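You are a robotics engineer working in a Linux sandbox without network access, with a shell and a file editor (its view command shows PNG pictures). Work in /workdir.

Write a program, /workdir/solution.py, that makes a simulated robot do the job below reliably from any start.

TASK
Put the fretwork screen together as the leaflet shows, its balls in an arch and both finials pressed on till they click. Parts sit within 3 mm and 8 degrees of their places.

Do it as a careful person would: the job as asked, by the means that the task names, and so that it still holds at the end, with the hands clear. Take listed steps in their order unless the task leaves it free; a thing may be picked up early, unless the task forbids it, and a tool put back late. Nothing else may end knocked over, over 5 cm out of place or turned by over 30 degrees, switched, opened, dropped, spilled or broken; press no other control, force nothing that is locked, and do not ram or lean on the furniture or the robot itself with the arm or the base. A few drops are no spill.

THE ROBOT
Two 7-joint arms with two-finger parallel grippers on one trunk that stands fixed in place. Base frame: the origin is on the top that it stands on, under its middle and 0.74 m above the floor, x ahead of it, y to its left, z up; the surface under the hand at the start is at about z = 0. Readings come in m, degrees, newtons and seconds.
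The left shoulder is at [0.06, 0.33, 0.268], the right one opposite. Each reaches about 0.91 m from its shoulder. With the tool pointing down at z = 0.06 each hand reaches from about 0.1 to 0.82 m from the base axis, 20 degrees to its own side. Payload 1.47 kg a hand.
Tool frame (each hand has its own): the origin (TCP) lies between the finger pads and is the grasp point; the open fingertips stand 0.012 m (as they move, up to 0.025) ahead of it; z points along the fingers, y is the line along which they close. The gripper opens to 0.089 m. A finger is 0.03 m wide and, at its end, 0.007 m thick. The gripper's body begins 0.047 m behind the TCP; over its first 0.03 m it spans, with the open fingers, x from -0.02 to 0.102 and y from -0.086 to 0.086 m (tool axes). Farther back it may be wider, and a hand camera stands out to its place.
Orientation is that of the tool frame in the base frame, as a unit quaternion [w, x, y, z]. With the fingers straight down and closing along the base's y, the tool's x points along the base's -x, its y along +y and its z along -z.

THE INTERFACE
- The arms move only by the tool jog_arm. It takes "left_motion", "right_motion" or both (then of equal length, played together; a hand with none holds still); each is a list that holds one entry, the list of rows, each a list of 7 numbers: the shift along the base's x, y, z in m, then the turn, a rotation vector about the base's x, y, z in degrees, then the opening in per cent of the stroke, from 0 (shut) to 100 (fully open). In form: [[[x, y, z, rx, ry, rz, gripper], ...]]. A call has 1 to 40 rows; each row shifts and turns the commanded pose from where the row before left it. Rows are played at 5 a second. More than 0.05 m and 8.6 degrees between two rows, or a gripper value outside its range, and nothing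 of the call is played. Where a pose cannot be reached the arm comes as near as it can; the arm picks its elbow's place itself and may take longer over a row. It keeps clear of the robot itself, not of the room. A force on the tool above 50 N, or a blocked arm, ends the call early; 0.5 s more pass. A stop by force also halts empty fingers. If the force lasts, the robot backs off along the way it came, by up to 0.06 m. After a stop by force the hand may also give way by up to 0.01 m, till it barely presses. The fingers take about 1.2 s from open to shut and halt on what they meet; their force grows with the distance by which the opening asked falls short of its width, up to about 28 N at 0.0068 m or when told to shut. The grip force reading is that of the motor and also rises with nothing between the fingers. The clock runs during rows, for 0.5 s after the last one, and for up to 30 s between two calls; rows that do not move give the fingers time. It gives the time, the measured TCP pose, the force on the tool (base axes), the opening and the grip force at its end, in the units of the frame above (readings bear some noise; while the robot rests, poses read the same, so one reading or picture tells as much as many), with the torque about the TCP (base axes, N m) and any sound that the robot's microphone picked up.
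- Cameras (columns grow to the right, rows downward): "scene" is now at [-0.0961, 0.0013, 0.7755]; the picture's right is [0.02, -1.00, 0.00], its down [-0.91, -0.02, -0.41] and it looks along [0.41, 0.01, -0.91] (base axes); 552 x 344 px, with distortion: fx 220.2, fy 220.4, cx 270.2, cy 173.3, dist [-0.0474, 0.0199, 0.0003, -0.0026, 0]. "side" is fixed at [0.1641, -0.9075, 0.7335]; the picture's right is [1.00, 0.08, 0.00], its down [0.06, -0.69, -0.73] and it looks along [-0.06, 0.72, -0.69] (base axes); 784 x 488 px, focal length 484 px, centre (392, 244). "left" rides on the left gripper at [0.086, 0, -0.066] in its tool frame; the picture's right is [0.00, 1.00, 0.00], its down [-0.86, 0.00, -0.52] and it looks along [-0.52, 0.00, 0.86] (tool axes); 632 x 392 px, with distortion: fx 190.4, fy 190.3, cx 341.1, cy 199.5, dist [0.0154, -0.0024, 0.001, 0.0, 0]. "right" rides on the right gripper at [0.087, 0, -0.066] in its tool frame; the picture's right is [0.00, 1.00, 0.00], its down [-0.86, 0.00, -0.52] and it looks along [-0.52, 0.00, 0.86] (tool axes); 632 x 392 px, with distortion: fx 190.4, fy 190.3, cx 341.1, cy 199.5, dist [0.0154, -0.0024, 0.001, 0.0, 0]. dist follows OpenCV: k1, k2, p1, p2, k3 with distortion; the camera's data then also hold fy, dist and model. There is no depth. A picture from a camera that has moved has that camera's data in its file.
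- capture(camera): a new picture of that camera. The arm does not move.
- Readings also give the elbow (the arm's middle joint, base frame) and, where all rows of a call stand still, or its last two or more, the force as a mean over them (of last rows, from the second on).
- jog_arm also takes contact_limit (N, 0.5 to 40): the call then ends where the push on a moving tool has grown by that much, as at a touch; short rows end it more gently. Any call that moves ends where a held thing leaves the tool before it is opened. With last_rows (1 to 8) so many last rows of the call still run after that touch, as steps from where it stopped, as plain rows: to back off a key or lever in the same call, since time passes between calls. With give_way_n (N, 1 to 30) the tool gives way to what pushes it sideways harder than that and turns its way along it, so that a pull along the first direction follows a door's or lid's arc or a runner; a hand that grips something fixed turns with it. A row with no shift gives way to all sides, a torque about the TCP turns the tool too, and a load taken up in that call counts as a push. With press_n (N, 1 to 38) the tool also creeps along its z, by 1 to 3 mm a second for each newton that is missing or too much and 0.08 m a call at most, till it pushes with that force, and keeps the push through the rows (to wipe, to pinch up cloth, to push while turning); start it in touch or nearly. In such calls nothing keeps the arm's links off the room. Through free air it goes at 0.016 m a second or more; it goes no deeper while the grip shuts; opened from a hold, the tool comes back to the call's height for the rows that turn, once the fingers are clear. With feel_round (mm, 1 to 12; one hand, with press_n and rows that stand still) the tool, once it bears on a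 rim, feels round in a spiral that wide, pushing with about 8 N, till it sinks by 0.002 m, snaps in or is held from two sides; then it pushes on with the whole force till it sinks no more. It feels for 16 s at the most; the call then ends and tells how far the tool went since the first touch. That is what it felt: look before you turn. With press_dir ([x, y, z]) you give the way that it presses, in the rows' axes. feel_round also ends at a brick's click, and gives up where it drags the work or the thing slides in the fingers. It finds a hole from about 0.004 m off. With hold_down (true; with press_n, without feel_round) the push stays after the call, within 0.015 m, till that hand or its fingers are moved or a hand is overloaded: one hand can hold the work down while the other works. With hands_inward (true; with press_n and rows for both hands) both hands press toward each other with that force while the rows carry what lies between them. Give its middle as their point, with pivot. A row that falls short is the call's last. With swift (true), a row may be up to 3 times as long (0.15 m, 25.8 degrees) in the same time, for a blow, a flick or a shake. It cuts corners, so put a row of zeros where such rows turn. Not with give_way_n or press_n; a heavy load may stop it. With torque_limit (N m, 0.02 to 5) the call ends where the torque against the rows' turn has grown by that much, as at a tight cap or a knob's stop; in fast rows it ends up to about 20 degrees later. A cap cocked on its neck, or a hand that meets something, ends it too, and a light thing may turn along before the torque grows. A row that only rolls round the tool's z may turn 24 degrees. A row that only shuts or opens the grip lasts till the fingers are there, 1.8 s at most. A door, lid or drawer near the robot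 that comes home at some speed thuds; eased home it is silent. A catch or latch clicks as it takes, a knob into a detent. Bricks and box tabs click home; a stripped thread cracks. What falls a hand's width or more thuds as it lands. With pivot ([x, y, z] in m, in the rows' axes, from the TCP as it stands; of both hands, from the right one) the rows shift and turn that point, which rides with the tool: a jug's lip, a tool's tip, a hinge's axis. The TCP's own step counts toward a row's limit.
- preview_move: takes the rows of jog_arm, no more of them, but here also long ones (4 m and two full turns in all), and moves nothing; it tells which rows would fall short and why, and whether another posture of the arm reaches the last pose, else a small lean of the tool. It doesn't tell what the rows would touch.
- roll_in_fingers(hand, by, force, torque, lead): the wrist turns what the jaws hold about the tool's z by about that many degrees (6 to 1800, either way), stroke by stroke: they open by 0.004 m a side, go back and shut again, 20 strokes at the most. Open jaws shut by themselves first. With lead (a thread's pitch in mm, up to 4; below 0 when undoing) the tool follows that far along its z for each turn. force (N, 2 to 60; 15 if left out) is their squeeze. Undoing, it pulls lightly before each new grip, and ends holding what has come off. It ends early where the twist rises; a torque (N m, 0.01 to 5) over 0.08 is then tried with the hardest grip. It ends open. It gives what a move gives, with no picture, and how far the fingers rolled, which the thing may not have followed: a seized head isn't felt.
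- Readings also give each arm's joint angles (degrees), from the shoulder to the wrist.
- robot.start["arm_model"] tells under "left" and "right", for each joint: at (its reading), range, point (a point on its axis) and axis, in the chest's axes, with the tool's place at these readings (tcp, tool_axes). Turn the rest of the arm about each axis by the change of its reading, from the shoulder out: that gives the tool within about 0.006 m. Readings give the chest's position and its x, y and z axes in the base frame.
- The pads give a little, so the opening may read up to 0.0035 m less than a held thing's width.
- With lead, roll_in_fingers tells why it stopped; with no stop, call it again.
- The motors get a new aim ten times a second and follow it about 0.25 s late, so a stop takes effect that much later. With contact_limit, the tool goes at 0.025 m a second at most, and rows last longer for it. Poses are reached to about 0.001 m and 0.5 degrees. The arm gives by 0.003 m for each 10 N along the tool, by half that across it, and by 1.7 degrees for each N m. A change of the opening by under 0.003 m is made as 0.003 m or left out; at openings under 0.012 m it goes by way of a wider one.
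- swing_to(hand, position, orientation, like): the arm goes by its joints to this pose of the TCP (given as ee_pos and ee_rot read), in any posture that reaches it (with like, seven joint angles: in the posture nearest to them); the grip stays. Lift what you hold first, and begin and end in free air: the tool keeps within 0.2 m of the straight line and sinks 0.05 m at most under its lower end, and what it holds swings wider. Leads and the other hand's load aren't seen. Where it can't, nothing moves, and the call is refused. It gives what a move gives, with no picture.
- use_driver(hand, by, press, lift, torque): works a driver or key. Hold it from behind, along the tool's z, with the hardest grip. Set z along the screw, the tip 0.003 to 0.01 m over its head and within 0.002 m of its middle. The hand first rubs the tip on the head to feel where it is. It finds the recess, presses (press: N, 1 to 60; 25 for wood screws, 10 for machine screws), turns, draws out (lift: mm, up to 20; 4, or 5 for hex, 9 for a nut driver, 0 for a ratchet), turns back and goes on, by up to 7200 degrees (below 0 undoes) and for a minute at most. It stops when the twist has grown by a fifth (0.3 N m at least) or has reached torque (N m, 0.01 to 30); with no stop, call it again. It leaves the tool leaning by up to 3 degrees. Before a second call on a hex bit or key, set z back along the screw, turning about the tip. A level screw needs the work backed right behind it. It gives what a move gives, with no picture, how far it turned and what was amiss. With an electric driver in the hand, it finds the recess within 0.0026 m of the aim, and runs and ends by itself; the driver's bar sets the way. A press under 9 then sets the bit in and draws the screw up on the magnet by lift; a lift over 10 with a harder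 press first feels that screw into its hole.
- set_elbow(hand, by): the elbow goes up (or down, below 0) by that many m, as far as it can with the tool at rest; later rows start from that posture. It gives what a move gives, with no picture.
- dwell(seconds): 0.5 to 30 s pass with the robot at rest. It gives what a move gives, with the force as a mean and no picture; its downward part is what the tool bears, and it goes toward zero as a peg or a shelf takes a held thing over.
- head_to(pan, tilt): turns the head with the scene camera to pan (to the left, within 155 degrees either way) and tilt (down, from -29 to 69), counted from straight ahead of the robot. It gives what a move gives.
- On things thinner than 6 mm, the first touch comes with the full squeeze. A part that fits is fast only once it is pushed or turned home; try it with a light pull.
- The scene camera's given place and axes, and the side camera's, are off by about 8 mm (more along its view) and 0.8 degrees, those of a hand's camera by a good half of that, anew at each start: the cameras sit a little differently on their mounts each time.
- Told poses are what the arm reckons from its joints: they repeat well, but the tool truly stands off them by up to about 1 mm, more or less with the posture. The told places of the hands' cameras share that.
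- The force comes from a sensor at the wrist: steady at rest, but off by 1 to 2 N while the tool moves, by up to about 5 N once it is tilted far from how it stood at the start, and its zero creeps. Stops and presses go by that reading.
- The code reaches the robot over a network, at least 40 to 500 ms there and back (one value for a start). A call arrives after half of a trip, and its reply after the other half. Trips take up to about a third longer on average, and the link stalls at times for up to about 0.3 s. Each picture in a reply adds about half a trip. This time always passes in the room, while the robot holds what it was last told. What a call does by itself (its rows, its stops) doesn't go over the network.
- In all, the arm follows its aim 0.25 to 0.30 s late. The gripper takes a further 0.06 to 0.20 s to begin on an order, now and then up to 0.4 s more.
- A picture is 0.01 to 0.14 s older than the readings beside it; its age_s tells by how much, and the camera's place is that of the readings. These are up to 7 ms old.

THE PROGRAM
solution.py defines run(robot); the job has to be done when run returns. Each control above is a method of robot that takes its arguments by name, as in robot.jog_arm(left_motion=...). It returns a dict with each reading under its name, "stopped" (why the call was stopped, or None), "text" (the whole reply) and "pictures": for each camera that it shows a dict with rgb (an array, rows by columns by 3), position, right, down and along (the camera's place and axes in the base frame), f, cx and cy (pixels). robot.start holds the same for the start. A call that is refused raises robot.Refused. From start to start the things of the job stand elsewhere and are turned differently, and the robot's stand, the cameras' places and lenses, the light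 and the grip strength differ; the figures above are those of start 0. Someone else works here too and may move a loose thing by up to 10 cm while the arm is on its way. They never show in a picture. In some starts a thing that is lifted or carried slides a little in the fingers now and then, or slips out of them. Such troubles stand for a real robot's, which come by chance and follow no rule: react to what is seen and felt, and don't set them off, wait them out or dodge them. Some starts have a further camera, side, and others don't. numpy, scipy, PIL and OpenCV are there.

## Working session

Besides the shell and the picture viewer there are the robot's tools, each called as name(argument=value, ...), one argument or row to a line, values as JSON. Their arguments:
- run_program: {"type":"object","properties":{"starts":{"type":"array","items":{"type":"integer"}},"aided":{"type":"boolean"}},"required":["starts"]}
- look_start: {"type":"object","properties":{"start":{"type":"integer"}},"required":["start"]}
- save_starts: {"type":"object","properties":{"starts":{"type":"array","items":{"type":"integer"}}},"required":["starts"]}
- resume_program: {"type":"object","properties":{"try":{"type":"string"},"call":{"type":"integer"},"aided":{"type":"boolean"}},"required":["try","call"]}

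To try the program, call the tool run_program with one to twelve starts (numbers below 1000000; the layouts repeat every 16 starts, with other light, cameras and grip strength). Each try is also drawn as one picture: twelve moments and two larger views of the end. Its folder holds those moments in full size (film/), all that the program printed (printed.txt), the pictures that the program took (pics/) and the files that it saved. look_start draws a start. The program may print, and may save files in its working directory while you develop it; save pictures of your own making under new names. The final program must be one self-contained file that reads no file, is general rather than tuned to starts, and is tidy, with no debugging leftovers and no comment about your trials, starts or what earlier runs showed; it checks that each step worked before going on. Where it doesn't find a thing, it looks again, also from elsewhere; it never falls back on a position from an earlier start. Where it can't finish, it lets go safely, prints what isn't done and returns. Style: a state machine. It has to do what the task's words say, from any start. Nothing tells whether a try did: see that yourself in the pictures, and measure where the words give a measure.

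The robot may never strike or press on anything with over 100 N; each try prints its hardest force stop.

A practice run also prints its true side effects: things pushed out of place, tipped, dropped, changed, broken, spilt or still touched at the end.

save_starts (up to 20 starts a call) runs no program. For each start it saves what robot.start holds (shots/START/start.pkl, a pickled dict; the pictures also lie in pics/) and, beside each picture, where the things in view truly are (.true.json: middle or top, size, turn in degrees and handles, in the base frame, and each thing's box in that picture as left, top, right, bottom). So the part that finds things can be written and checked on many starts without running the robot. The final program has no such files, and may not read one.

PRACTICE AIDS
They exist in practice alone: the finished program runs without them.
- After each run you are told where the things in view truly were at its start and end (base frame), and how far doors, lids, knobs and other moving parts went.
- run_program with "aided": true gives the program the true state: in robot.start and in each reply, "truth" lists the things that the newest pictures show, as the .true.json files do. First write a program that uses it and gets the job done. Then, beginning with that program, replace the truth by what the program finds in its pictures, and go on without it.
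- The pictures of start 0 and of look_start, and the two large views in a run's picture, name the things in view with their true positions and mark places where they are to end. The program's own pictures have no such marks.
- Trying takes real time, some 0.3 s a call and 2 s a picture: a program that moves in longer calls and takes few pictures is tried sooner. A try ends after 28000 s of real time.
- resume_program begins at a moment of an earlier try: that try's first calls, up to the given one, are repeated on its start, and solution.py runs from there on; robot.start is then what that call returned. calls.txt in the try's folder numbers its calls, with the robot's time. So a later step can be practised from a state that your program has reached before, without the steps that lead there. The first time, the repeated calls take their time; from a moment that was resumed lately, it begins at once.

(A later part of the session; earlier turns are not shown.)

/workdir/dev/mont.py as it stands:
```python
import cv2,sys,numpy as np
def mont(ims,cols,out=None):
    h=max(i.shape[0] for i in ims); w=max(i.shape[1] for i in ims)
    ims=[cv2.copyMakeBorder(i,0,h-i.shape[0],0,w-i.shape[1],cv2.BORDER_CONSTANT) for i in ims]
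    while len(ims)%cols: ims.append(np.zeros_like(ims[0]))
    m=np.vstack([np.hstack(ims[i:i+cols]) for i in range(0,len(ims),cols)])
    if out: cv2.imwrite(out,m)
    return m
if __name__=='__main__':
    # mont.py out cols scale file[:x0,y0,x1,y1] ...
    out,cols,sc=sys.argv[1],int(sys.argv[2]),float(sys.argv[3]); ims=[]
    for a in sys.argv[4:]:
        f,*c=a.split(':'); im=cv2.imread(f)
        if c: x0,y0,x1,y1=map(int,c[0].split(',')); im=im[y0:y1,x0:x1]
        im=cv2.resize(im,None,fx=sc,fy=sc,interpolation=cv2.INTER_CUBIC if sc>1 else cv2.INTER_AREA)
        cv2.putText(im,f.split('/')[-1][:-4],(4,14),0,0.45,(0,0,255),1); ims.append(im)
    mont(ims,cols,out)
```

View /workdir/tmp/a.png

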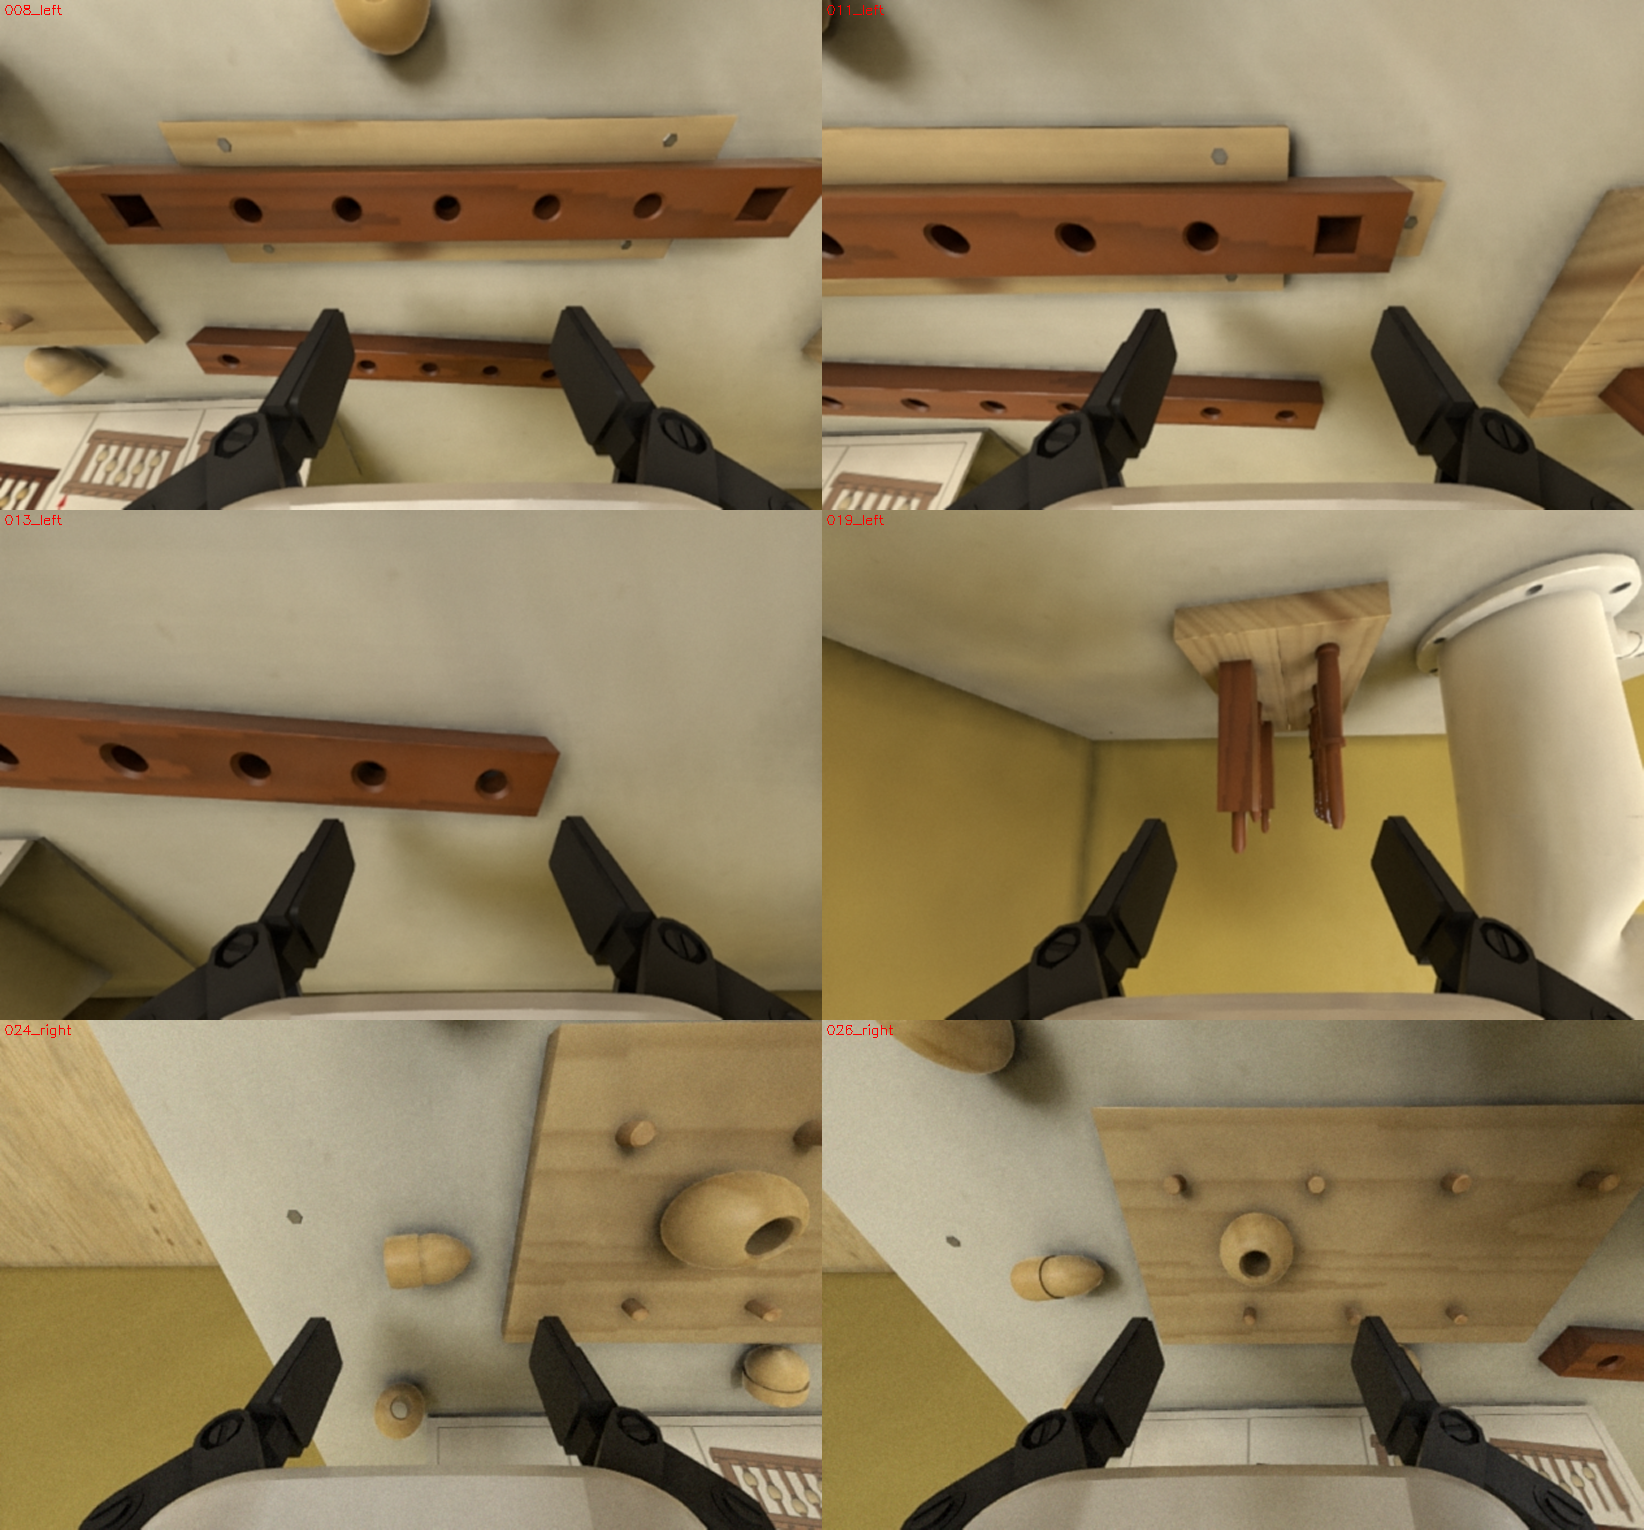

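```bash
cd /workdir; cat > dev/xlib.py <<'E'
import numpy as np, time, pickle
from scipy.spatial.transform import Rotation as Rot
np.set_printoptions(suppress=True,precision=4,linewidth=200)
def q2R(q): return Rot.from_quat([q[1],q[2],q[3],q[0]]).as_matrix()
def R2q(R):
    x,y,z,w=Rot.from_matrix(R).as_quat(); return [float(w),float(x),float(y),float(z)]
def rv(v): return Rot.from_rotvec(np.radians(v)).as_matrix()
DOWN=np.diag([-1.,1,-1])
def ori(yaw=0,pitch=0,roll=0):
    # pitch>0: fingers point forward (away from the camera side)
    return rv([0,0,yaw])@rv([0,-pitch,0])@rv([roll,0,0])@DOWN
class X:
    def __init__(s,robot):
        s.r=robot; s.last=robot.start; s.g={'left':100,'right':100}; s.log=[]; s.cmd={h:s.pose(h) for h in s.g}; s.n=0
    def pose(s,h): return np.array(s.last[h+'_ee_pos']),q2R(s.last[h+'_ee_rot'])
    def rows(s,h,p,R,g=None,step=0.04,ang=8):
        p0,R0=s.cmd[h]
        if p is None: p=p0
        if R is None: R=R0
        d=np.array(p)-p0; w=np.degrees(Rot.from_matrix(R@R0.T).as_rotvec())
        n=max(1,int(np.ceil(max(np.linalg.norm(d)/step,np.linalg.norm(w)/ang)-1e-9)))
        if g is not None: s.g[h]=g
        s.cmd[h]=(np.array(p,float),R)
        return [[*map(float,d/n),*map(float,w/n),float(s.g[h])]]*n
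    def note(s,tag,r):
        s.last=r; s.log.append((tag,{k:v for k,v in r.items() if k!='pictures'}))
        return r
    def show(s,tag,h,r):
        pp,RR=s.pose(h); p,R=s.cmd[h]
        known=('clock','left_','right_','chest','head','truth','pictures','text','stopped','left joints allow','right joints allow')
        print(s.n,tag,h,'t',r['clock'],'stop',r['stopped'],'pos',pp,'err',np.round((pp-p)*1000,1),np.round(np.degrees(Rot.from_matrix(RR@R.T).as_rotvec()),1),'F',r[h+'_wrist_force'],'T',r[h+'_torque'],'gap',r[h+'_finger_gap'],r[h+'_grasp_force'],'q',np.round(r[h+'_joint angles']).astype(int).tolist(),{k:v for k,v in r.items() if not k.startswith(known)})
    def move(s,h,p=None,R=None,g=None,step=0.04,ang=8,extra=0,**kw):
        rows=s.rows(h,p,R,g,step,ang)+[[0,0,0,0,0,0,s.g[h]]]*extra
        while rows:
            r=s.note('move',s.r.jog_arm(**{h+'_motion':[rows[:40]]},**kw)); s.n+=1; rows=rows[40:]
            s.show('move',h,r)
            if r['stopped'] or 'press_n' in kw: s.cmd[h]=s.pose(h); break
        return r
    def by(s,h,d,**kw): return s.move(h,s.cmd[h][0]+np.array(d),**kw)
    def swing(s,h,p,R,like=None):
        try: r=s.note('swing',s.r.swing_to(hand=h,position=list(map(float,p)),orientation=R2q(R),**({'like':list(map(float,like))} if like is not None else {})))
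        except s.r.Refused as e: s.n+=1; print('refused',e); return None
        s.n+=1; s.cmd[h]=(np.array(p,float),R); s.show('swing',h,r); return r
    def cap(s,c):
        r=s.r.capture(camera=c); s.n+=1; print(s.n,'cap',c); s.log.append(('cap',c,{k:v for k,v in s.last.items() if k!='pictures'},r)); return r
    def save(s): pickle.dump(s.log,open('log.pkl','wb'))
    def truth(s,name):
        return [t for t in s.cap('scene')['truth'] if name in t['name']]
def campose(cpos,look,up):
    """tool pose that puts the hand camera at cpos looking along look; picture's up ~ up"""
    a=np.array(look,float); a/=np.linalg.norm(a); d=-np.array(up,float); d-=a*(d@a); d/=np.linalg.norm(d); r=np.cross(d,a)
    C=np.array([[0,1,0],[-.856,0,-.517],[-.517,0,.856]]).T
    R=np.array([r,d,a]).T@C.T
    R=Rot.from_matrix(R).as_matrix()
    return np.array(cpos)-R@np.array([.0865,0,-.066]),R
E
cat > dev/e2.py <<'E'
def run(robot):
    x=X(robot)
    x.move('right',[0.33,-0.20,0.30],ori())
    # right camera looks along +y at the left gripper
    x.move('left',[0.30,0.17,0.27],ori(0))
    p,R=campose([0.28,-0.03,0.30],[0,1,0],[0,0,-1]); print(p)
    x.move('right',p,R); x.cap('right')
    x.move('left',None,ori(60)); x.move('left',None,ori(90)); x.cap('right'); x.cap('left')
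    for g in (60,40,14,0):
        x.move('left',g=g,extra=6); x.cap('right'); x.cap('left')
    x.move('left',g=50,extra=3)
    x.move('left',[0.285,0.342,0.25],ori(98)); x.cap('left')
    x.move('left',[0.285,0.342,0.155]); x.cap('left')
    x.move('left',g=0); x.cap('left')
    x.move('left',[0.285,0.342,0.20],step=0.01)
    x.move('left',[0.285,0.342,0.36])
    x.move('left',[0.28,0.13,0.36],ori(90)); x.cap('right'); x.cap('left')
    x.move('left',[0.28,0.05,0.445],ori(90)); x.cap('right')
    x.move('left',[0.28,0.13,0.36],ori(90))
    x.move('left',[0.285,0.342,0.36],ori(98))
    x.move('left',[0.285,0.342,0.185])
    x.move('left',[0.285,0.342,0.150],step=0.004,contact_limit=5)
    x.move('left',g=50); x.by('left',[0,0,0.08])
    print(x.truth('post'))
    x.move('left',[0.276,0.416,0.24],g=40);x.move('left',[0.276,0.416,0.15]); x.cap('left')
    x.move('left',g=0); x.cap('left')
    x.move('left',[0.276,0.416,0.20],step=0.01)
    x.move('left',[0.276,0.416,0.36])
    x.move('left',[0.28,0.13,0.36],ori(90)); x.cap('right'); x.cap('left')
    x.move('left',[0.28,0.05,0.43],ori(90)); x.cap('right')
    x.move('left',[0.28,0.13,0.36],ori(90))
    x.save()
E
cat dev/xlib.py dev/e2.py > solution.py
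```

```text
(no output)
```

run_program(
  starts=[0],
  aided=true,
)

```text
start 0: the program ran to its end; ended at 70 s after 54 calls; force stops 0; side effects: fw spindle4 is still touched; picture: runs/003_start0/film.png
truly, at the start (base frame, m): low spindle middle [0.205, 0.377, 0.086], turned -82.0 degrees; maple ball middle [0.11, -0.024, 0.016], turned -161.0 degrees; middle spindle middle [0.189, 0.496, 0.086], turned -82.0 degrees; maple ball middle [0.128, -0.219, 0.016], turned -135.0 degrees; high spindle middle [0.213, 0.317, 0.086], turned -82.0 degrees; maple ball middle [0.219, -0.42, 0.028], turned -123.0 degrees; middle spindle middle [0.197, 0.436, 0.086], turned -82.0 degrees; maple ball middle [0.36, -0.559, 0.017], turned -100.0 degrees; low spindle middle [0.276, 0.416, 0.086], turned -82.0 degrees; maple ball middle [0.132, -0.528, 0.016], turned 92.0 degrees; end post middle [0.266, 0.491, 0.095], turned -82.0 degrees; end post middle [0.285, 0.342, 0.095], turned -82.0 degrees; top rail middle [0.327, -0.015, 0.009], turned 85.0 degrees; acorn finial middle [0.242, -0.533, 0.012], turned 28.0 degrees; acorn finial middle [0.323, -0.312, 0.012], turned 139.0 degrees; leaflet middle [0.484, -0.329, 0.133], turned -89.0 degrees
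truly, at the end (base frame, m): low spindle middle [0.205, 0.377, 0.086], turned -82.0 degrees; maple ball middle [0.11, -0.024, 0.016], turned -161.0 degrees; middle spindle middle [0.189, 0.496, 0.086], turned -82.0 degrees; maple ball middle [0.128, -0.219, 0.016], turned -135.0 degrees; high spindle middle [0.213, 0.317, 0.086], turned -82.0 degrees; maple ball middle [0.219, -0.42, 0.028], turned -123.0 degrees; middle spindle middle [0.197, 0.436, 0.086], turned -82.0 degrees; maple ball middle [0.36, -0.559, 0.017], turned -100.0 degrees; low spindle middle [0.28, 0.132, 0.295], turned -90.0 degrees; maple ball middle [0.132, -0.528, 0.016], turned 92.0 degrees; end post middle [0.266, 0.491, 0.095], turned -82.0 degrees; end post middle [0.286, 0.342, 0.095], turned -82.0 degrees; top rail middle [0.327, -0.015, 0.009], turned 85.0 degrees; acorn finial middle [0.242, -0.533, 0.012], turned 28.0 degrees; acorn finial middle [0.323, -0.312, 0.012], turned 139.0 degrees; bottom rail middle [0.19, 0.0, 0.013], turned -90.0 degrees
hand): the force on the tool changed by as much as was asked; the commanded pose now lies on the row's line, as far along as the tool got pos [0.2857 0.3422 0.1549] err [0.7 0.2 4.9] [-0.2 -0.  -0.2] F [-0.1, 0.0, 0.5] T [-0.03, 0.07, 0.0] gap 0.0279 27.6 q [36, -60, -39, 166, -35, 72, -55] {}
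39 move left t 53.1 stop None pos [0.2857 0.3422 0.1549] err [0. 0. 0.] [0. 0. 0.] F [0.1, 0.1, 0.1] T [-0.02, 0.01, 0.01] gap 0.0441 0.1 q [36, -60, -39, 166, -35, 72, -55] {}
40 move left t 54.3 stop None pos [0.2851 0.3424 0.2344] err [-0.6  0.2 -0.5] [ 0.  -0.2 -0.1] F [0.2, 0.1, -0.1] T [-0.01, 0.05, 0.0] gap 0.0441 0.1 q [38, -62, -30, 155, -26, 84, -56] {}
41 cap scene
[{'name': 'end post', 'centre': [0.266, 0.491, 0.095], 'size': [0.028, 0.028, 0.176], 'yaw': -82.0, 'tilt': 0, 'foot_top_z': [0.007, 0.183]}, {'name': 'end post', 'centre': [0.286, 0.342, 0.095], 'size': [0.028, 0.028, 0.176], 'yaw': -82.0, 'tilt': 0, 'foot_top_z': [0.007, 0.183]}]
42 move left t 56.3 stop None pos [0.2751 0.4161 0.2392] err [-0.9  0.1 -0.8] [0.2 0.1 0.3] F [0.0, -0.1, -0.2] T [0.01, 0.01, 0.0] gap 0.0352 0.1 q [33, -68, -37, 152, -34, 91, -65] {}
43 move left t 57.7 stop None pos [0.2754 0.4158 0.1496] err [-0.6 -0.2 -0.4] [0.2 0.2 0.4] F [0.1, 0.1, 0.2] T [-0.03, 0.02, 0.0] gap 0.0352 0.1 q [30, -67, -48, 164, -45, 78, -64] {}
44 cap left
45 move left t 59.9 stop None pos [0.2753 0.4156 0.1498] err [-0.7 -0.4 -0.2] [0.2 0.2 0.4] F [0.2, 0.1, 0.1] T [-0.02, 0.02, 0.0] gap 0.012 27.8 q [30, -67, -48, 164, -45, 78, -64] {}
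46 cap left
47 move left t 62.2 stop None pos [0.2757 0.4159 0.2003] err [-0.3 -0.1  0.3] [0.2 0.1 0.3] F [0.1, 0.0, -0.5] T [-0.01, 0.02, 0.0] gap 0.012 28.4 q [31, -68, -41, 158, -38, 85, -65] {}
48 move left t 63.9 stop None pos [0.2763 0.4161 0.3598] err [ 0.3  0.1 -0.2] [0.2 0.2 0.3] F [0.1, 0.1, -0.4] T [-0.03, 0.02, -0.01] gap 0.012 28.2 q [37, -60, -28, 131, -25, 104, -66] {}
49 move left t 66.4 stop None pos [0.2792 0.1289 0.3594] err [-0.8 -1.1 -0.6] [0.2 0.1 0.3] F [0.6, 1.3, 0.1] T [-0.15, 0.07, 0.01] gap 0.012 27.9 q [49, -34, -4, 126, -3, 89, -44] {}
50 cap right
51 cap left
52 move left t 68.5 stop None pos [0.2791 0.0488 0.4299] err [-0.9 -1.2 -0.1] [0.4 0.1 0.3] F [0.1, 0.2, -0.2] T [-0.04, 0.02, -0.01] gap 0.012 28.0 q [51, -20, 1, 103, 0, 97, -38] {}
53 cap right
54 move left t 70.3 stop None pos [0.2793 0.1297 0.359 ] err [-0.7 -0.3 -1. ] [0.2 0.1 0.3] F [0.2, 0.0, -0.1] T [0.0, 0.03, 0.0] gap 0.012 28.3 q [50, -35, -5, 126, -3, 89, -44] {}
```

```bash
cd /workdir; R=runs/003_start0; ls $R $R/pics | grep -v json | tr '\n' ' '; grep -v cap $R/printed.txt | sed -n 1,30p | cut -c1-230; P=$R/pics; F=$(ls $P/*_right.png | sed -n 2,7p); python3 dev/mont.py tmp/a.png 3 1.6 $(for f in $F; do echo $f:150,0,530,392; done)
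```

```text
runs/003_start0: calls.txt film film.png log.pkl pics printed.txt solution.py  runs/003_start0/pics: 000_left.png 000_right.png 000_scene.png 000_side.png 005_right.png 008_right.png 009_left.png 012_right.png 013_left.png 016_right.png 017_left.png 019_right.png 020_left.png 023_right.png 024_left.png 028_left.png 030_left.png 032_left.png 037_right.png 038_left.png 041_right.png 050_scene.png 053_left.png 056_left.png 061_right.png 062_left.png 064_right.png 1 move right t 1.7 stop None pos [ 0.3293 -0.1998  0.3   ] err [-0.7  0.2  0. ] [ 0.  -0.2 -0.1] F [0.2, 0.1, 0.1] T [-0.02, 0.03, 0.0] gap 0.0887 0.0 q [53, -39, -20, 136, -12, 80, -141] {}
2 move left t 3.2 stop None pos [0.2997 0.1698 0.27  ] err [-0.3 -0.2  0. ] [ 0.1 -0.2  0. ] F [0.2, 0.1, 0.1] T [-0.01, 0.02, 0.0] gap 0.0887 0.1 q [80, -48, -34, 142, -25, 82, -120] {}
[0.28   0.0712 0.3399]
3 move right t 6.8 stop None pos [0.2804 0.072  0.3404] err [0.4 0.8 0.5] [ 0.2  0.1 -0. ] F [-0.3, -0.1, 0.1] T [-0.02, -0.07, 0.02] gap 0.0887 0.1 q [121, -66, -65, 148, -61, 23, -175] {}
5 move left t 9.6 stop None pos [0.2997 0.1709 0.2704] err [-0.3  0.9  0.4] [-0.7  0.1 -0.2] F [-0.3, 4.2, 1.4] T [-0.44, 0.06, -0.26] gap 0.0887 0.2 q [64, -42, -24, 143, -16, 77, -71] {}
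6 move left t 11.2 stop None pos [0.3    0.1702 0.2698] err [ 0.   0.2 -0.2] [-0.2  0.1 -0.2] F [0.0, 0.2, 0.3] T [-0.02, 0.0, 0.0] gap 0.0887 0.1 q [56, -40, -17, 143, -11, 76, -45] {}
9 move left t 14.8 stop None pos [0.3002 0.1698 0.2699] err [ 0.2 -0.2 -0.1] [-0.2  0.1 -0.2] F [0.0, 0.2, 0.1] T [-0.03, 0.0, 0.0] gap 0.0528 0.0 q [56, -40, -17, 143, -11, 76, -45] {}
12 move left t 18.1 stop None pos [0.3002 0.1698 0.2699] err [ 0.2 -0.2 -0.1] [-0.2  0.1 -0.2] F [-0.1, 0.2, 0.2] T [-0.03, -0.01, 0.0] gap 0.0359 0.1 q [56, -40, -17, 143, -11, 76, -45] {}
15 move left t 21.5 stop None pos [0.3002 0.1698 0.2698] err [ 0.2 -0.2 -0.2] [-0.2  0.1 -0.2] F [0.0, 0.1, 0.1] T [-0.01, 0.0, 0.0] gap 0.012 0.0 q [56, -40, -17, 143, -11, 76, -45] {}
18 move left t 24.7 stop None pos [0.3002 0.1698 0.2698] err [ 0.2 -0.2 -0.2] [-0.2  0.1 -0.2] F [0.0, 0.1, 0.0] T [-0.02, 0.0, 0.01] gap 0.0 22.2 q [56, -40, -17, 143, -11, 76, -45] {}
21 move left t 27.9 stop None pos [0.3002 0.1698 0.2698] err [ 0.2 -0.2 -0.2] [-0.2  0.1 -0.2] F [0.1, 0.1, 0.1] T [-0.02, 0.01, 0.01] gap 0.0441 0.0 q [56, -40, -17, 143, -11, 76, -45] {}
22 move left t 30.5 stop None pos [0.2857 0.3413 0.2498] err [ 0.7 -0.7 -0.2] [ 0.1 -0.1 -0.1] F [0.0, 0.2, -0.1] T [-0.03, 0.0, 0.0] gap 0.0441 0.1 q [40, -62, -29, 152, -26, 87, -55] {}
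24 move left t 33.0 stop None pos [0.2853 0.3424 0.1549] err [ 0.3  0.4 -0.1] [ 0.1 -0.1 -0.1] F [0.1, 0.1, -0.1] T [-0.02, 0.01, 0.01] gap 0.0441 0.1 q [37, -61, -39, 166, -35, 72, -55] {}
26 move left t 35.0 stop None pos [0.2853 0.3423 0.1549] err [ 0.3  0.3 -0.1] [ 0.1 -0.1 -0.1] F [0.3, 0.1, 0.1] T [-0.02, 0.05, 0.01] gap 0.0279 27.7 q [37, -61, -39, 166, -35, 72, -55] {}
28 move left t 37.2 stop None pos [0.2855 0.3424 0.2001] err [0.5 0.4 0.1] [ 0.1 -0.1 -0.1] F [0.1, 0.1, -0.7] T [-0.02, 0.02, 0.0] gap 0.0279 27.7 q [38, -62, -33, 160, -30, 80, -55] {}
29 move left t 38.8 stop None pos [0.2852 0.342  0.3602] err [0.2 0.  0.2] [ 0.1 -0.2 -0.3] F [0.0, 0.0, -0.8] T [-0.01, 0.0, 0.0] gap 0.0279 28.0 q [43, -56, -23, 133, -20, 101, -56] {}
30 move left t 40.9 stop None pos [0.2798 0.1297 0.3601] err [-0.2 -0.3  0.1] [0.  0.2 0.2] F [0.3, -0.1, -0.7] T [0.02, 0.04, 0.01] gap 0.0279 28.0 q [54, -35, -8, 126, -4, 89, -42] {}
33 move left t 43.1 stop None pos [0.281  0.052  0.4433] err [ 1.   2.  -1.7] [1.  0.2 0.3] F [-0.2, 5.9, -3.0] T [0.37, -0.05, -0.09] gap 0.0279 27.5 q [56, -19, -3, 100, -1, 100, -37] {}
35 move left t 44.9 stop None pos [0.2804 0.1305 0.3601] err [0.4 0.5 0.1] [-0.2  0.1  0.2] F [0.0, -0.1, -0.5] T [0.02, 0.01, 0.01] gap 0.0279 28.2 q [54, -35, -8, 126, -5, 89, -42] {}
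36 move left t 47.0 stop None pos [0.285  0.3426 0.36  ] err [0.  0.6 0. ] [-0.2 -0.1 -0.2] F [0.1, 0.1, -0.6] T [-0.03, 0.01, 0.0] gap 0.0279 27.9 q [42, -56, -23, 133, -19, 101, -57] {}
37 move left t 48.8 stop None pos [0.2856 0.342  0.1849] err [ 0.6  0.  -0.1] [-0.3 -0.2 -0.2] F [-0.1, 0.1, -0.7] T [-0.01, -0.01, 0.0] gap 0.0279 27.3 q [38, -62, -35, 162, -32, 77, -55] {}
38 move left t 51.7 stop stopped in row 9 (left hand): the force on the tool changed by as much as was asked; the commanded pose now lies on the row's line, as far along as the tool got pos [0.2857 0.3422 0.1549] err [0.7 0.2 4.9]
39 move left t 53.1 stop None pos [0.2857 0.3422 0.1549] err [0. 0. 0.] [0. 0. 0.] F [0.1, 0.1, 0.1] T [-0.02, 0.01, 0.01] gap 0.0441 0.1 q [36, -60, -39, 166, -35, 72, -55] {}
40 move left t 54.3 stop None pos [0.2851 0.3424 0.2344] err [-0.6  0.2 -0.5] [ 0.  -0.2 -0.1] F [0.2, 0.1, -0.1] T [-0.01, 0.05, 0.0] gap 0.0441 0.1 q [38, -62, -30, 155, -26, 84, -56] {}
[{'name': 'end post', 'centre': [0.266, 0.491, 0.095], 'size': [0.028, 0.028, 0.176], 'yaw': -82.0, 'tilt': 0, 'foot_top_z': [0.007, 0.183]}, {'name': 'end post', 'centre': [0.286, 0.342, 0.095], 'size': [0.028, 0.028, 0.176], 'ya
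42 move left t 56.3 stop None pos [0.2751 0.4161 0.2392] err [-0.9  0.1 -0.8] [0.2 0.1 0.3] F [0.0, -0.1, -0.2] T [0.01, 0.01, 0.0] gap 0.0352 0.1 q [33, -68, -37, 152, -34, 91, -65] {}
43 move left t 57.7 stop None pos [0.2754 0.4158 0.1496] err [-0.6 -0.2 -0.4] [0.2 0.2 0.4] F [0.1, 0.1, 0.2] T [-0.03, 0.02, 0.0] gap 0.0352 0.1 q [30, -67, -48, 164, -45, 78, -64] {}
45 move left t 59.9 stop None pos [0.2753 0.4156 0.1498] err [-0.7 -0.4 -0.2] [0.2 0.2 0.4] F [0.2, 0.1, 0.1] T [-0.02, 0.02, 0.0] gap 0.012 27.8 q [30, -67, -48, 164, -45, 78, -64] {}
47 move left t 62.2 stop None pos [0.2757 0.4159 0.2003] err [-0.3 -0.1  0.3] [0.2 0.1 0.3] F [0.1, 0.0, -0.5] T [-0.01, 0.02, 0.0] gap 0.012 28.4 q [31, -68, -41, 158, -38, 85, -65] {}
48 move left t 63.9 stop None pos [0.2763 0.4161 0.3598] err [ 0.3  0.1 -0.2] [0.2 0.2 0.3] F [0.1, 0.1, -0.4] T [-0.03, 0.02, -0.01] gap 0.012 28.2 q [37, -60, -28, 131, -25, 104, -66] {}
```

View /workdir/tmp/a.png

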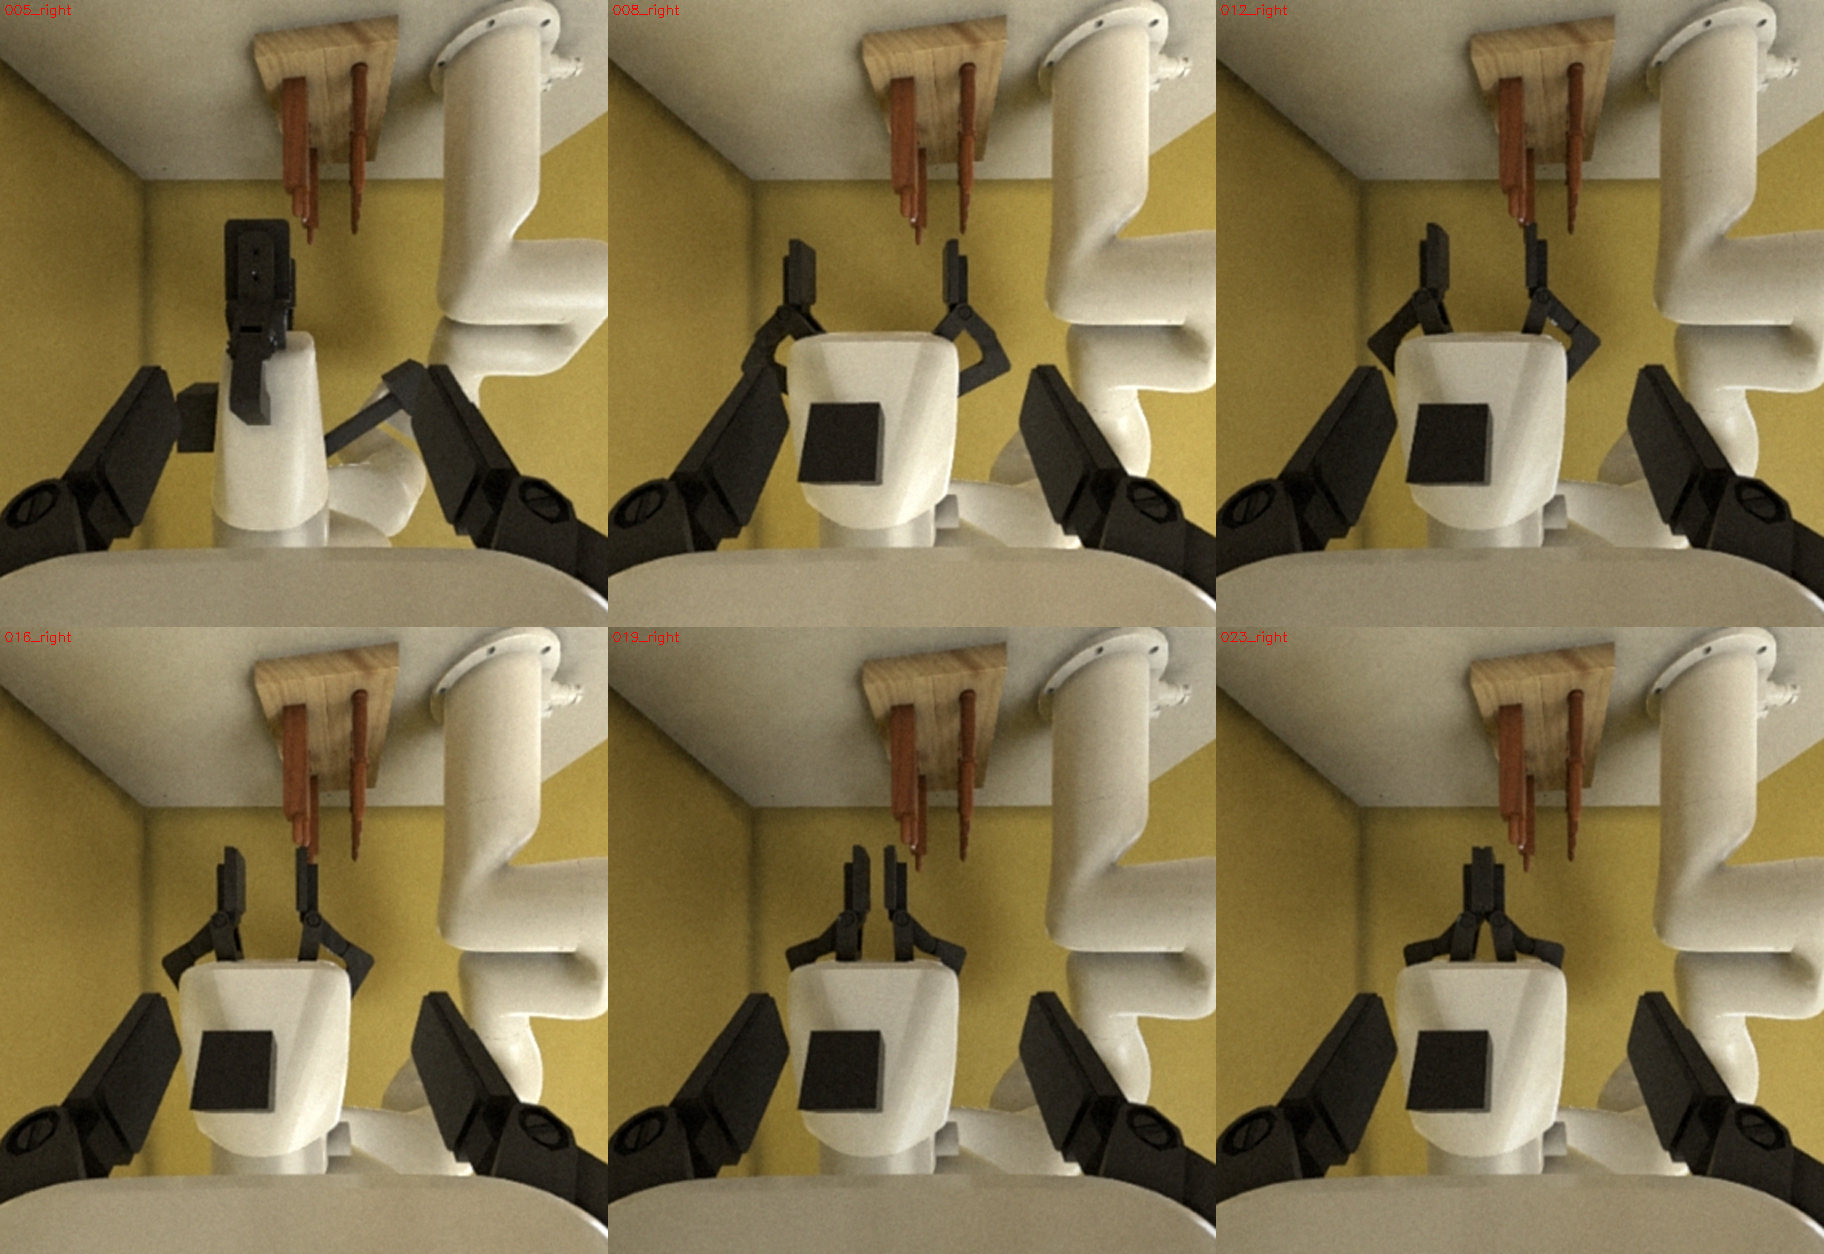

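```bash
cd /workdir; P=runs/003_start0/pics; python3 dev/mont.py tmp/a.png 4 2.6 $P/037_right.png:230,0,400,392 $P/041_right.png:260,0,430,392 $P/061_right.png:230,0,400,392 $P/064_right.png:260,0,430,392; python3 dev/mont.py tmp/b.png 3 1.5 $P/030_left.png:150,0,530,392 $P/032_left.png:150,0,530,392 $P/038_left.png:150,0,530,392 $P/053_left.png:150,0,530,392 $P/056_left.png:150,0,530,392 $P/062_left.png:150,0,530,392
```

```text
(no output)
```

View /workdir/tmp/a.png

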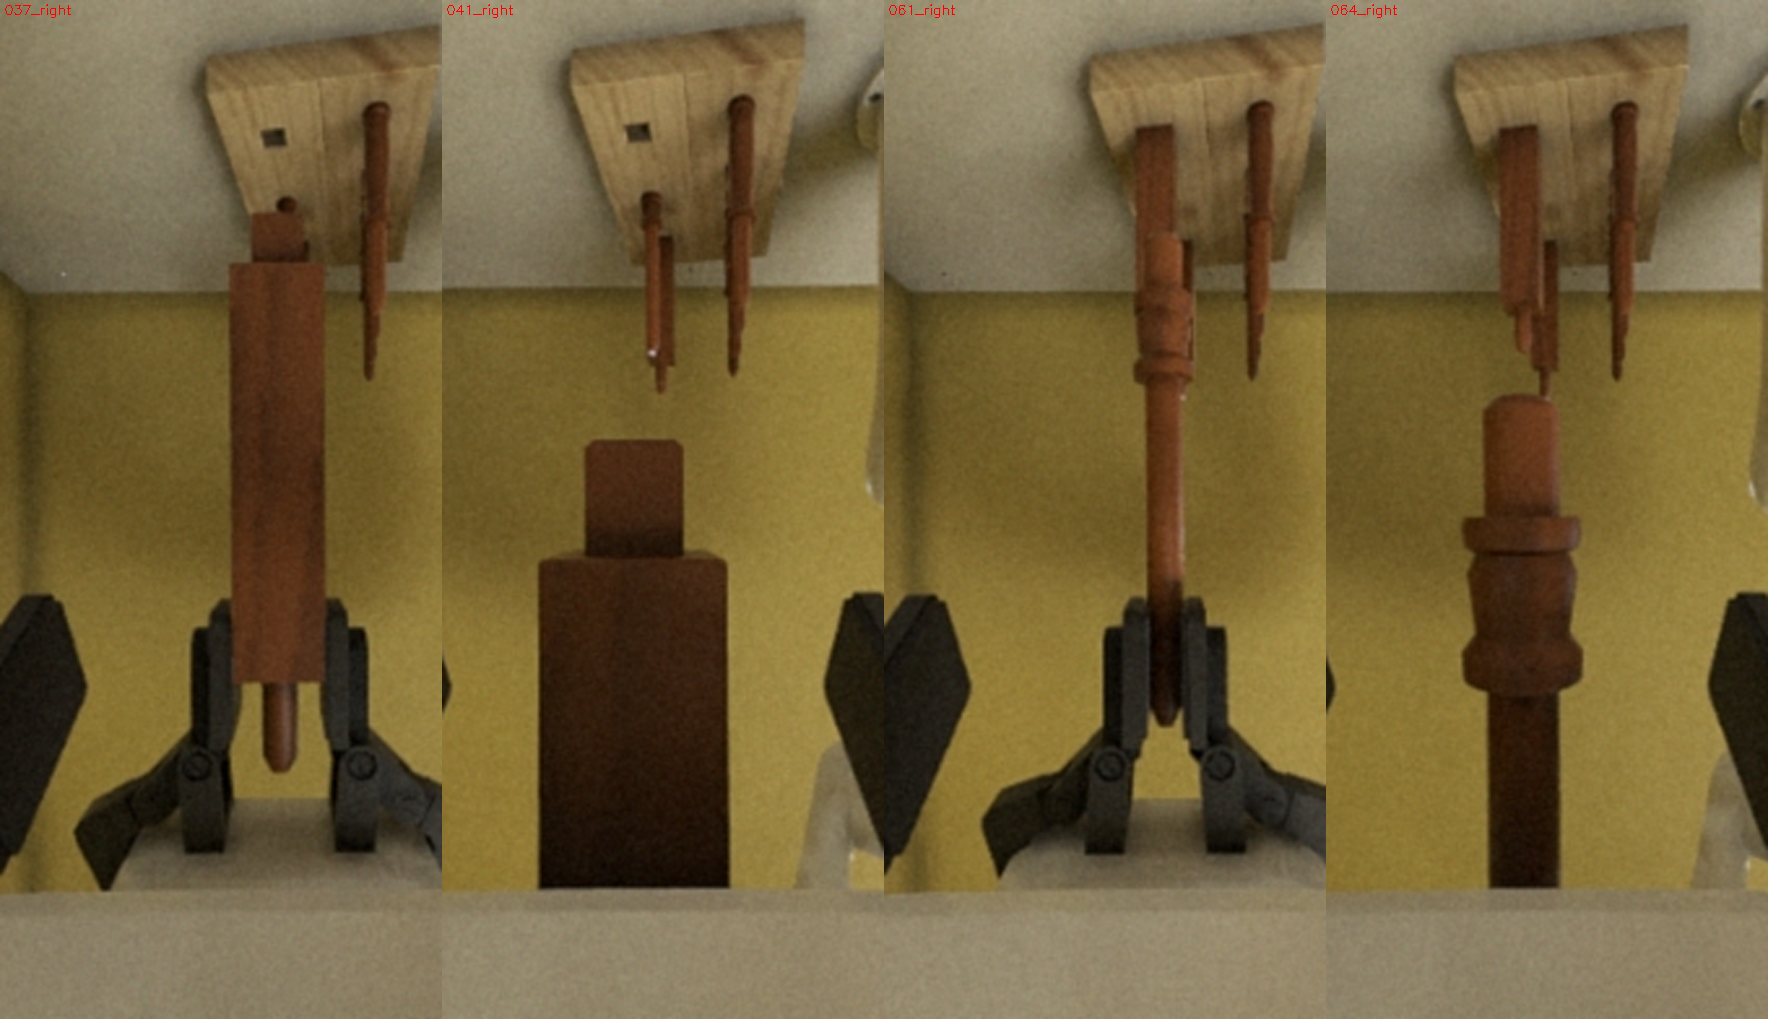

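View /workdir/tmp/b.png

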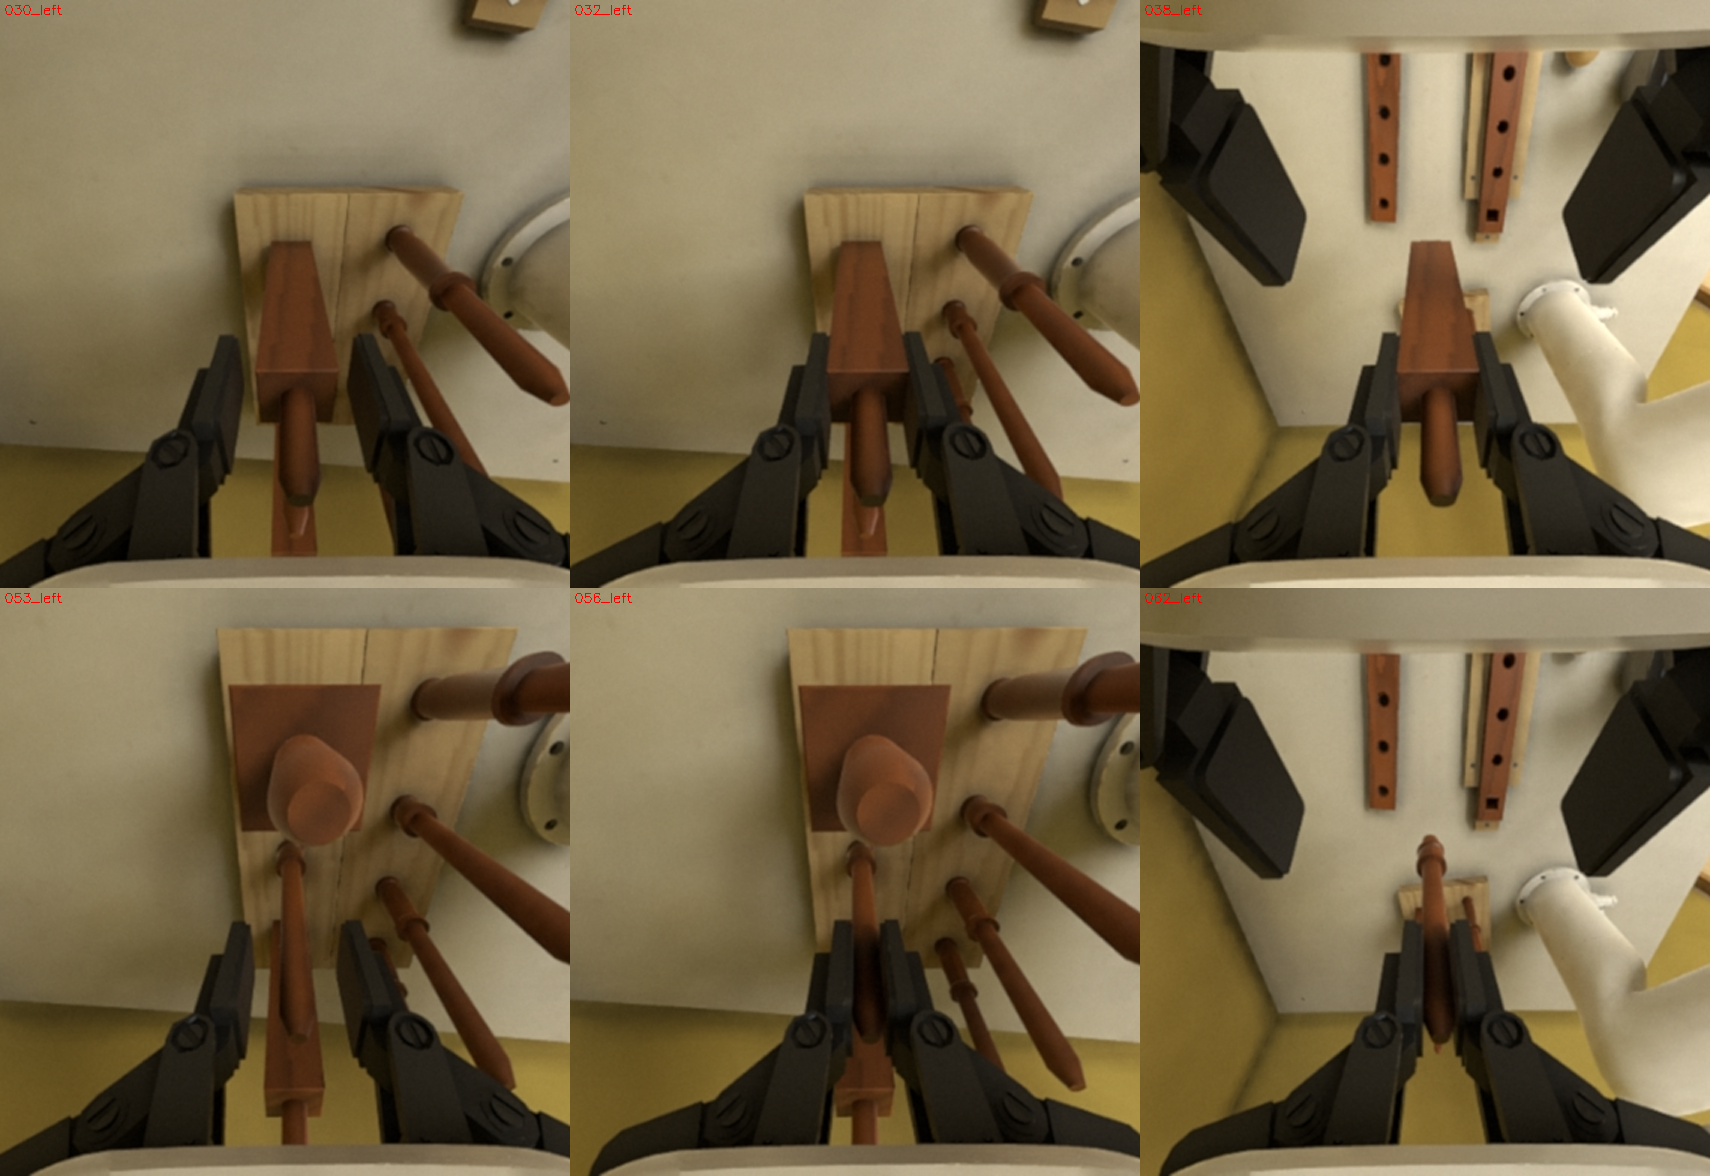

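```bash
cd /workdir
cat > tmp/k.py <<'E'
import pickle,numpy as np
from scipy.spatial.transform import Rotation as Rot
np.set_printoptions(suppress=True,precision=4,linewidth=200)
for s in (0,5):
  d=pickle.load(open(f'shots/{s}/start.pkl','rb'))
  for h in ('left','right'):
    m=d['arm_model'][h]; P=np.array(m['point']); A=np.array(m['axis']); A/=np.linalg.norm(A,axis=1)[:,None]; t=np.array(m['tcp']); R=np.array(m['tool_axes']).T
    for i in range(6,-1,-1):
        Q=Rot.from_rotvec(-A[i]*np.radians(m['at'][i])).as_matrix()
        P[i+1:]=(P[i+1:]-P[i])@Q.T+P[i]; A[i+1:]=A[i+1:]@Q.T; t=Q@(t-P[i])+P[i]; R=Q@R
    print(s,h); print(np.hstack([P,A])); print(t,R.ravel())
E
python3 tmp/k.py
```

```text
0 left
[[ 0.06    0.33    0.      0.      0.     -1.    ]
 [ 0.06    0.33    0.     -0.      1.      0.    ]
 [ 0.06    0.33    0.293  -0.     -0.0001 -1.    ]
 [ 0.1125  0.33    0.293  -0.      1.     -0.0001]
 [ 0.0349  0.33    0.6355  0.0001 -0.0001 -1.    ]
 [ 0.0349  0.33    0.6355 -0.0001  1.     -0.0001]
 [-0.0412  0.33    0.7325  0.     -0.     -1.    ]]
[-0.0411  0.33    0.8823] [-1.  0. -0. -0. -1.  0. -0.  0.  1.]
0 right
[[ 0.06   -0.33    0.      0.      0.      1.    ]
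 [ 0.06   -0.33    0.     -0.      1.      0.    ]
 [ 0.06   -0.33    0.293  -0.0001  0.      1.    ]
 [ 0.1125 -0.33    0.293  -0.      1.     -0.    ]
 [ 0.0349 -0.3301  0.6354 -0.0001 -0.      1.    ]
 [ 0.0349 -0.3301  0.6354 -0.0001  1.      0.    ]
 [-0.0411 -0.33    0.7324 -0.0002  0.      1.    ]]
[-0.0412 -0.3299  0.8822] [-1.     -0.0001 -0.0002  0.0001 -1.      0.     -0.0002  0.      1.    ]
5 left
[[ 0.06    0.33    0.      0.      0.     -1.    ]
 [ 0.06    0.33    0.      0.0001  1.      0.    ]
 [ 0.06    0.33    0.293   0.     -0.     -1.    ]
 [ 0.1125  0.33    0.2931  0.0001  1.      0.    ]
 [ 0.0351  0.33    0.6356  0.      0.     -1.    ]
 [ 0.0351  0.33    0.6356  0.0002  1.      0.    ]
 [-0.0409  0.33    0.7325  0.0001  0.     -1.    ]]
[-0.0409  0.3299  0.8823] [-1.     -0.0003 -0.0001  0.0003 -1.     -0.     -0.0001 -0.      1.    ]
5 right
[[ 0.06   -0.33    0.      0.      0.      1.    ]
 [ 0.06   -0.33    0.     -0.0001  1.      0.    ]
 [ 0.0601 -0.33    0.2931  0.0001 -0.      1.    ]
 [ 0.1126 -0.33    0.2931 -0.0001  1.     -0.    ]
 [ 0.0351 -0.33    0.6356  0.0001  0.      1.    ]
 [ 0.0351 -0.33    0.6356 -0.0001  1.      0.    ]
 [-0.0408 -0.33    0.7326  0.0001  0.      1.    ]]
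[-0.0408 -0.33    0.8824] [-1.      0.0001  0.0001 -0.0001 -1.      0.      0.0001  0.      1.    ]
```

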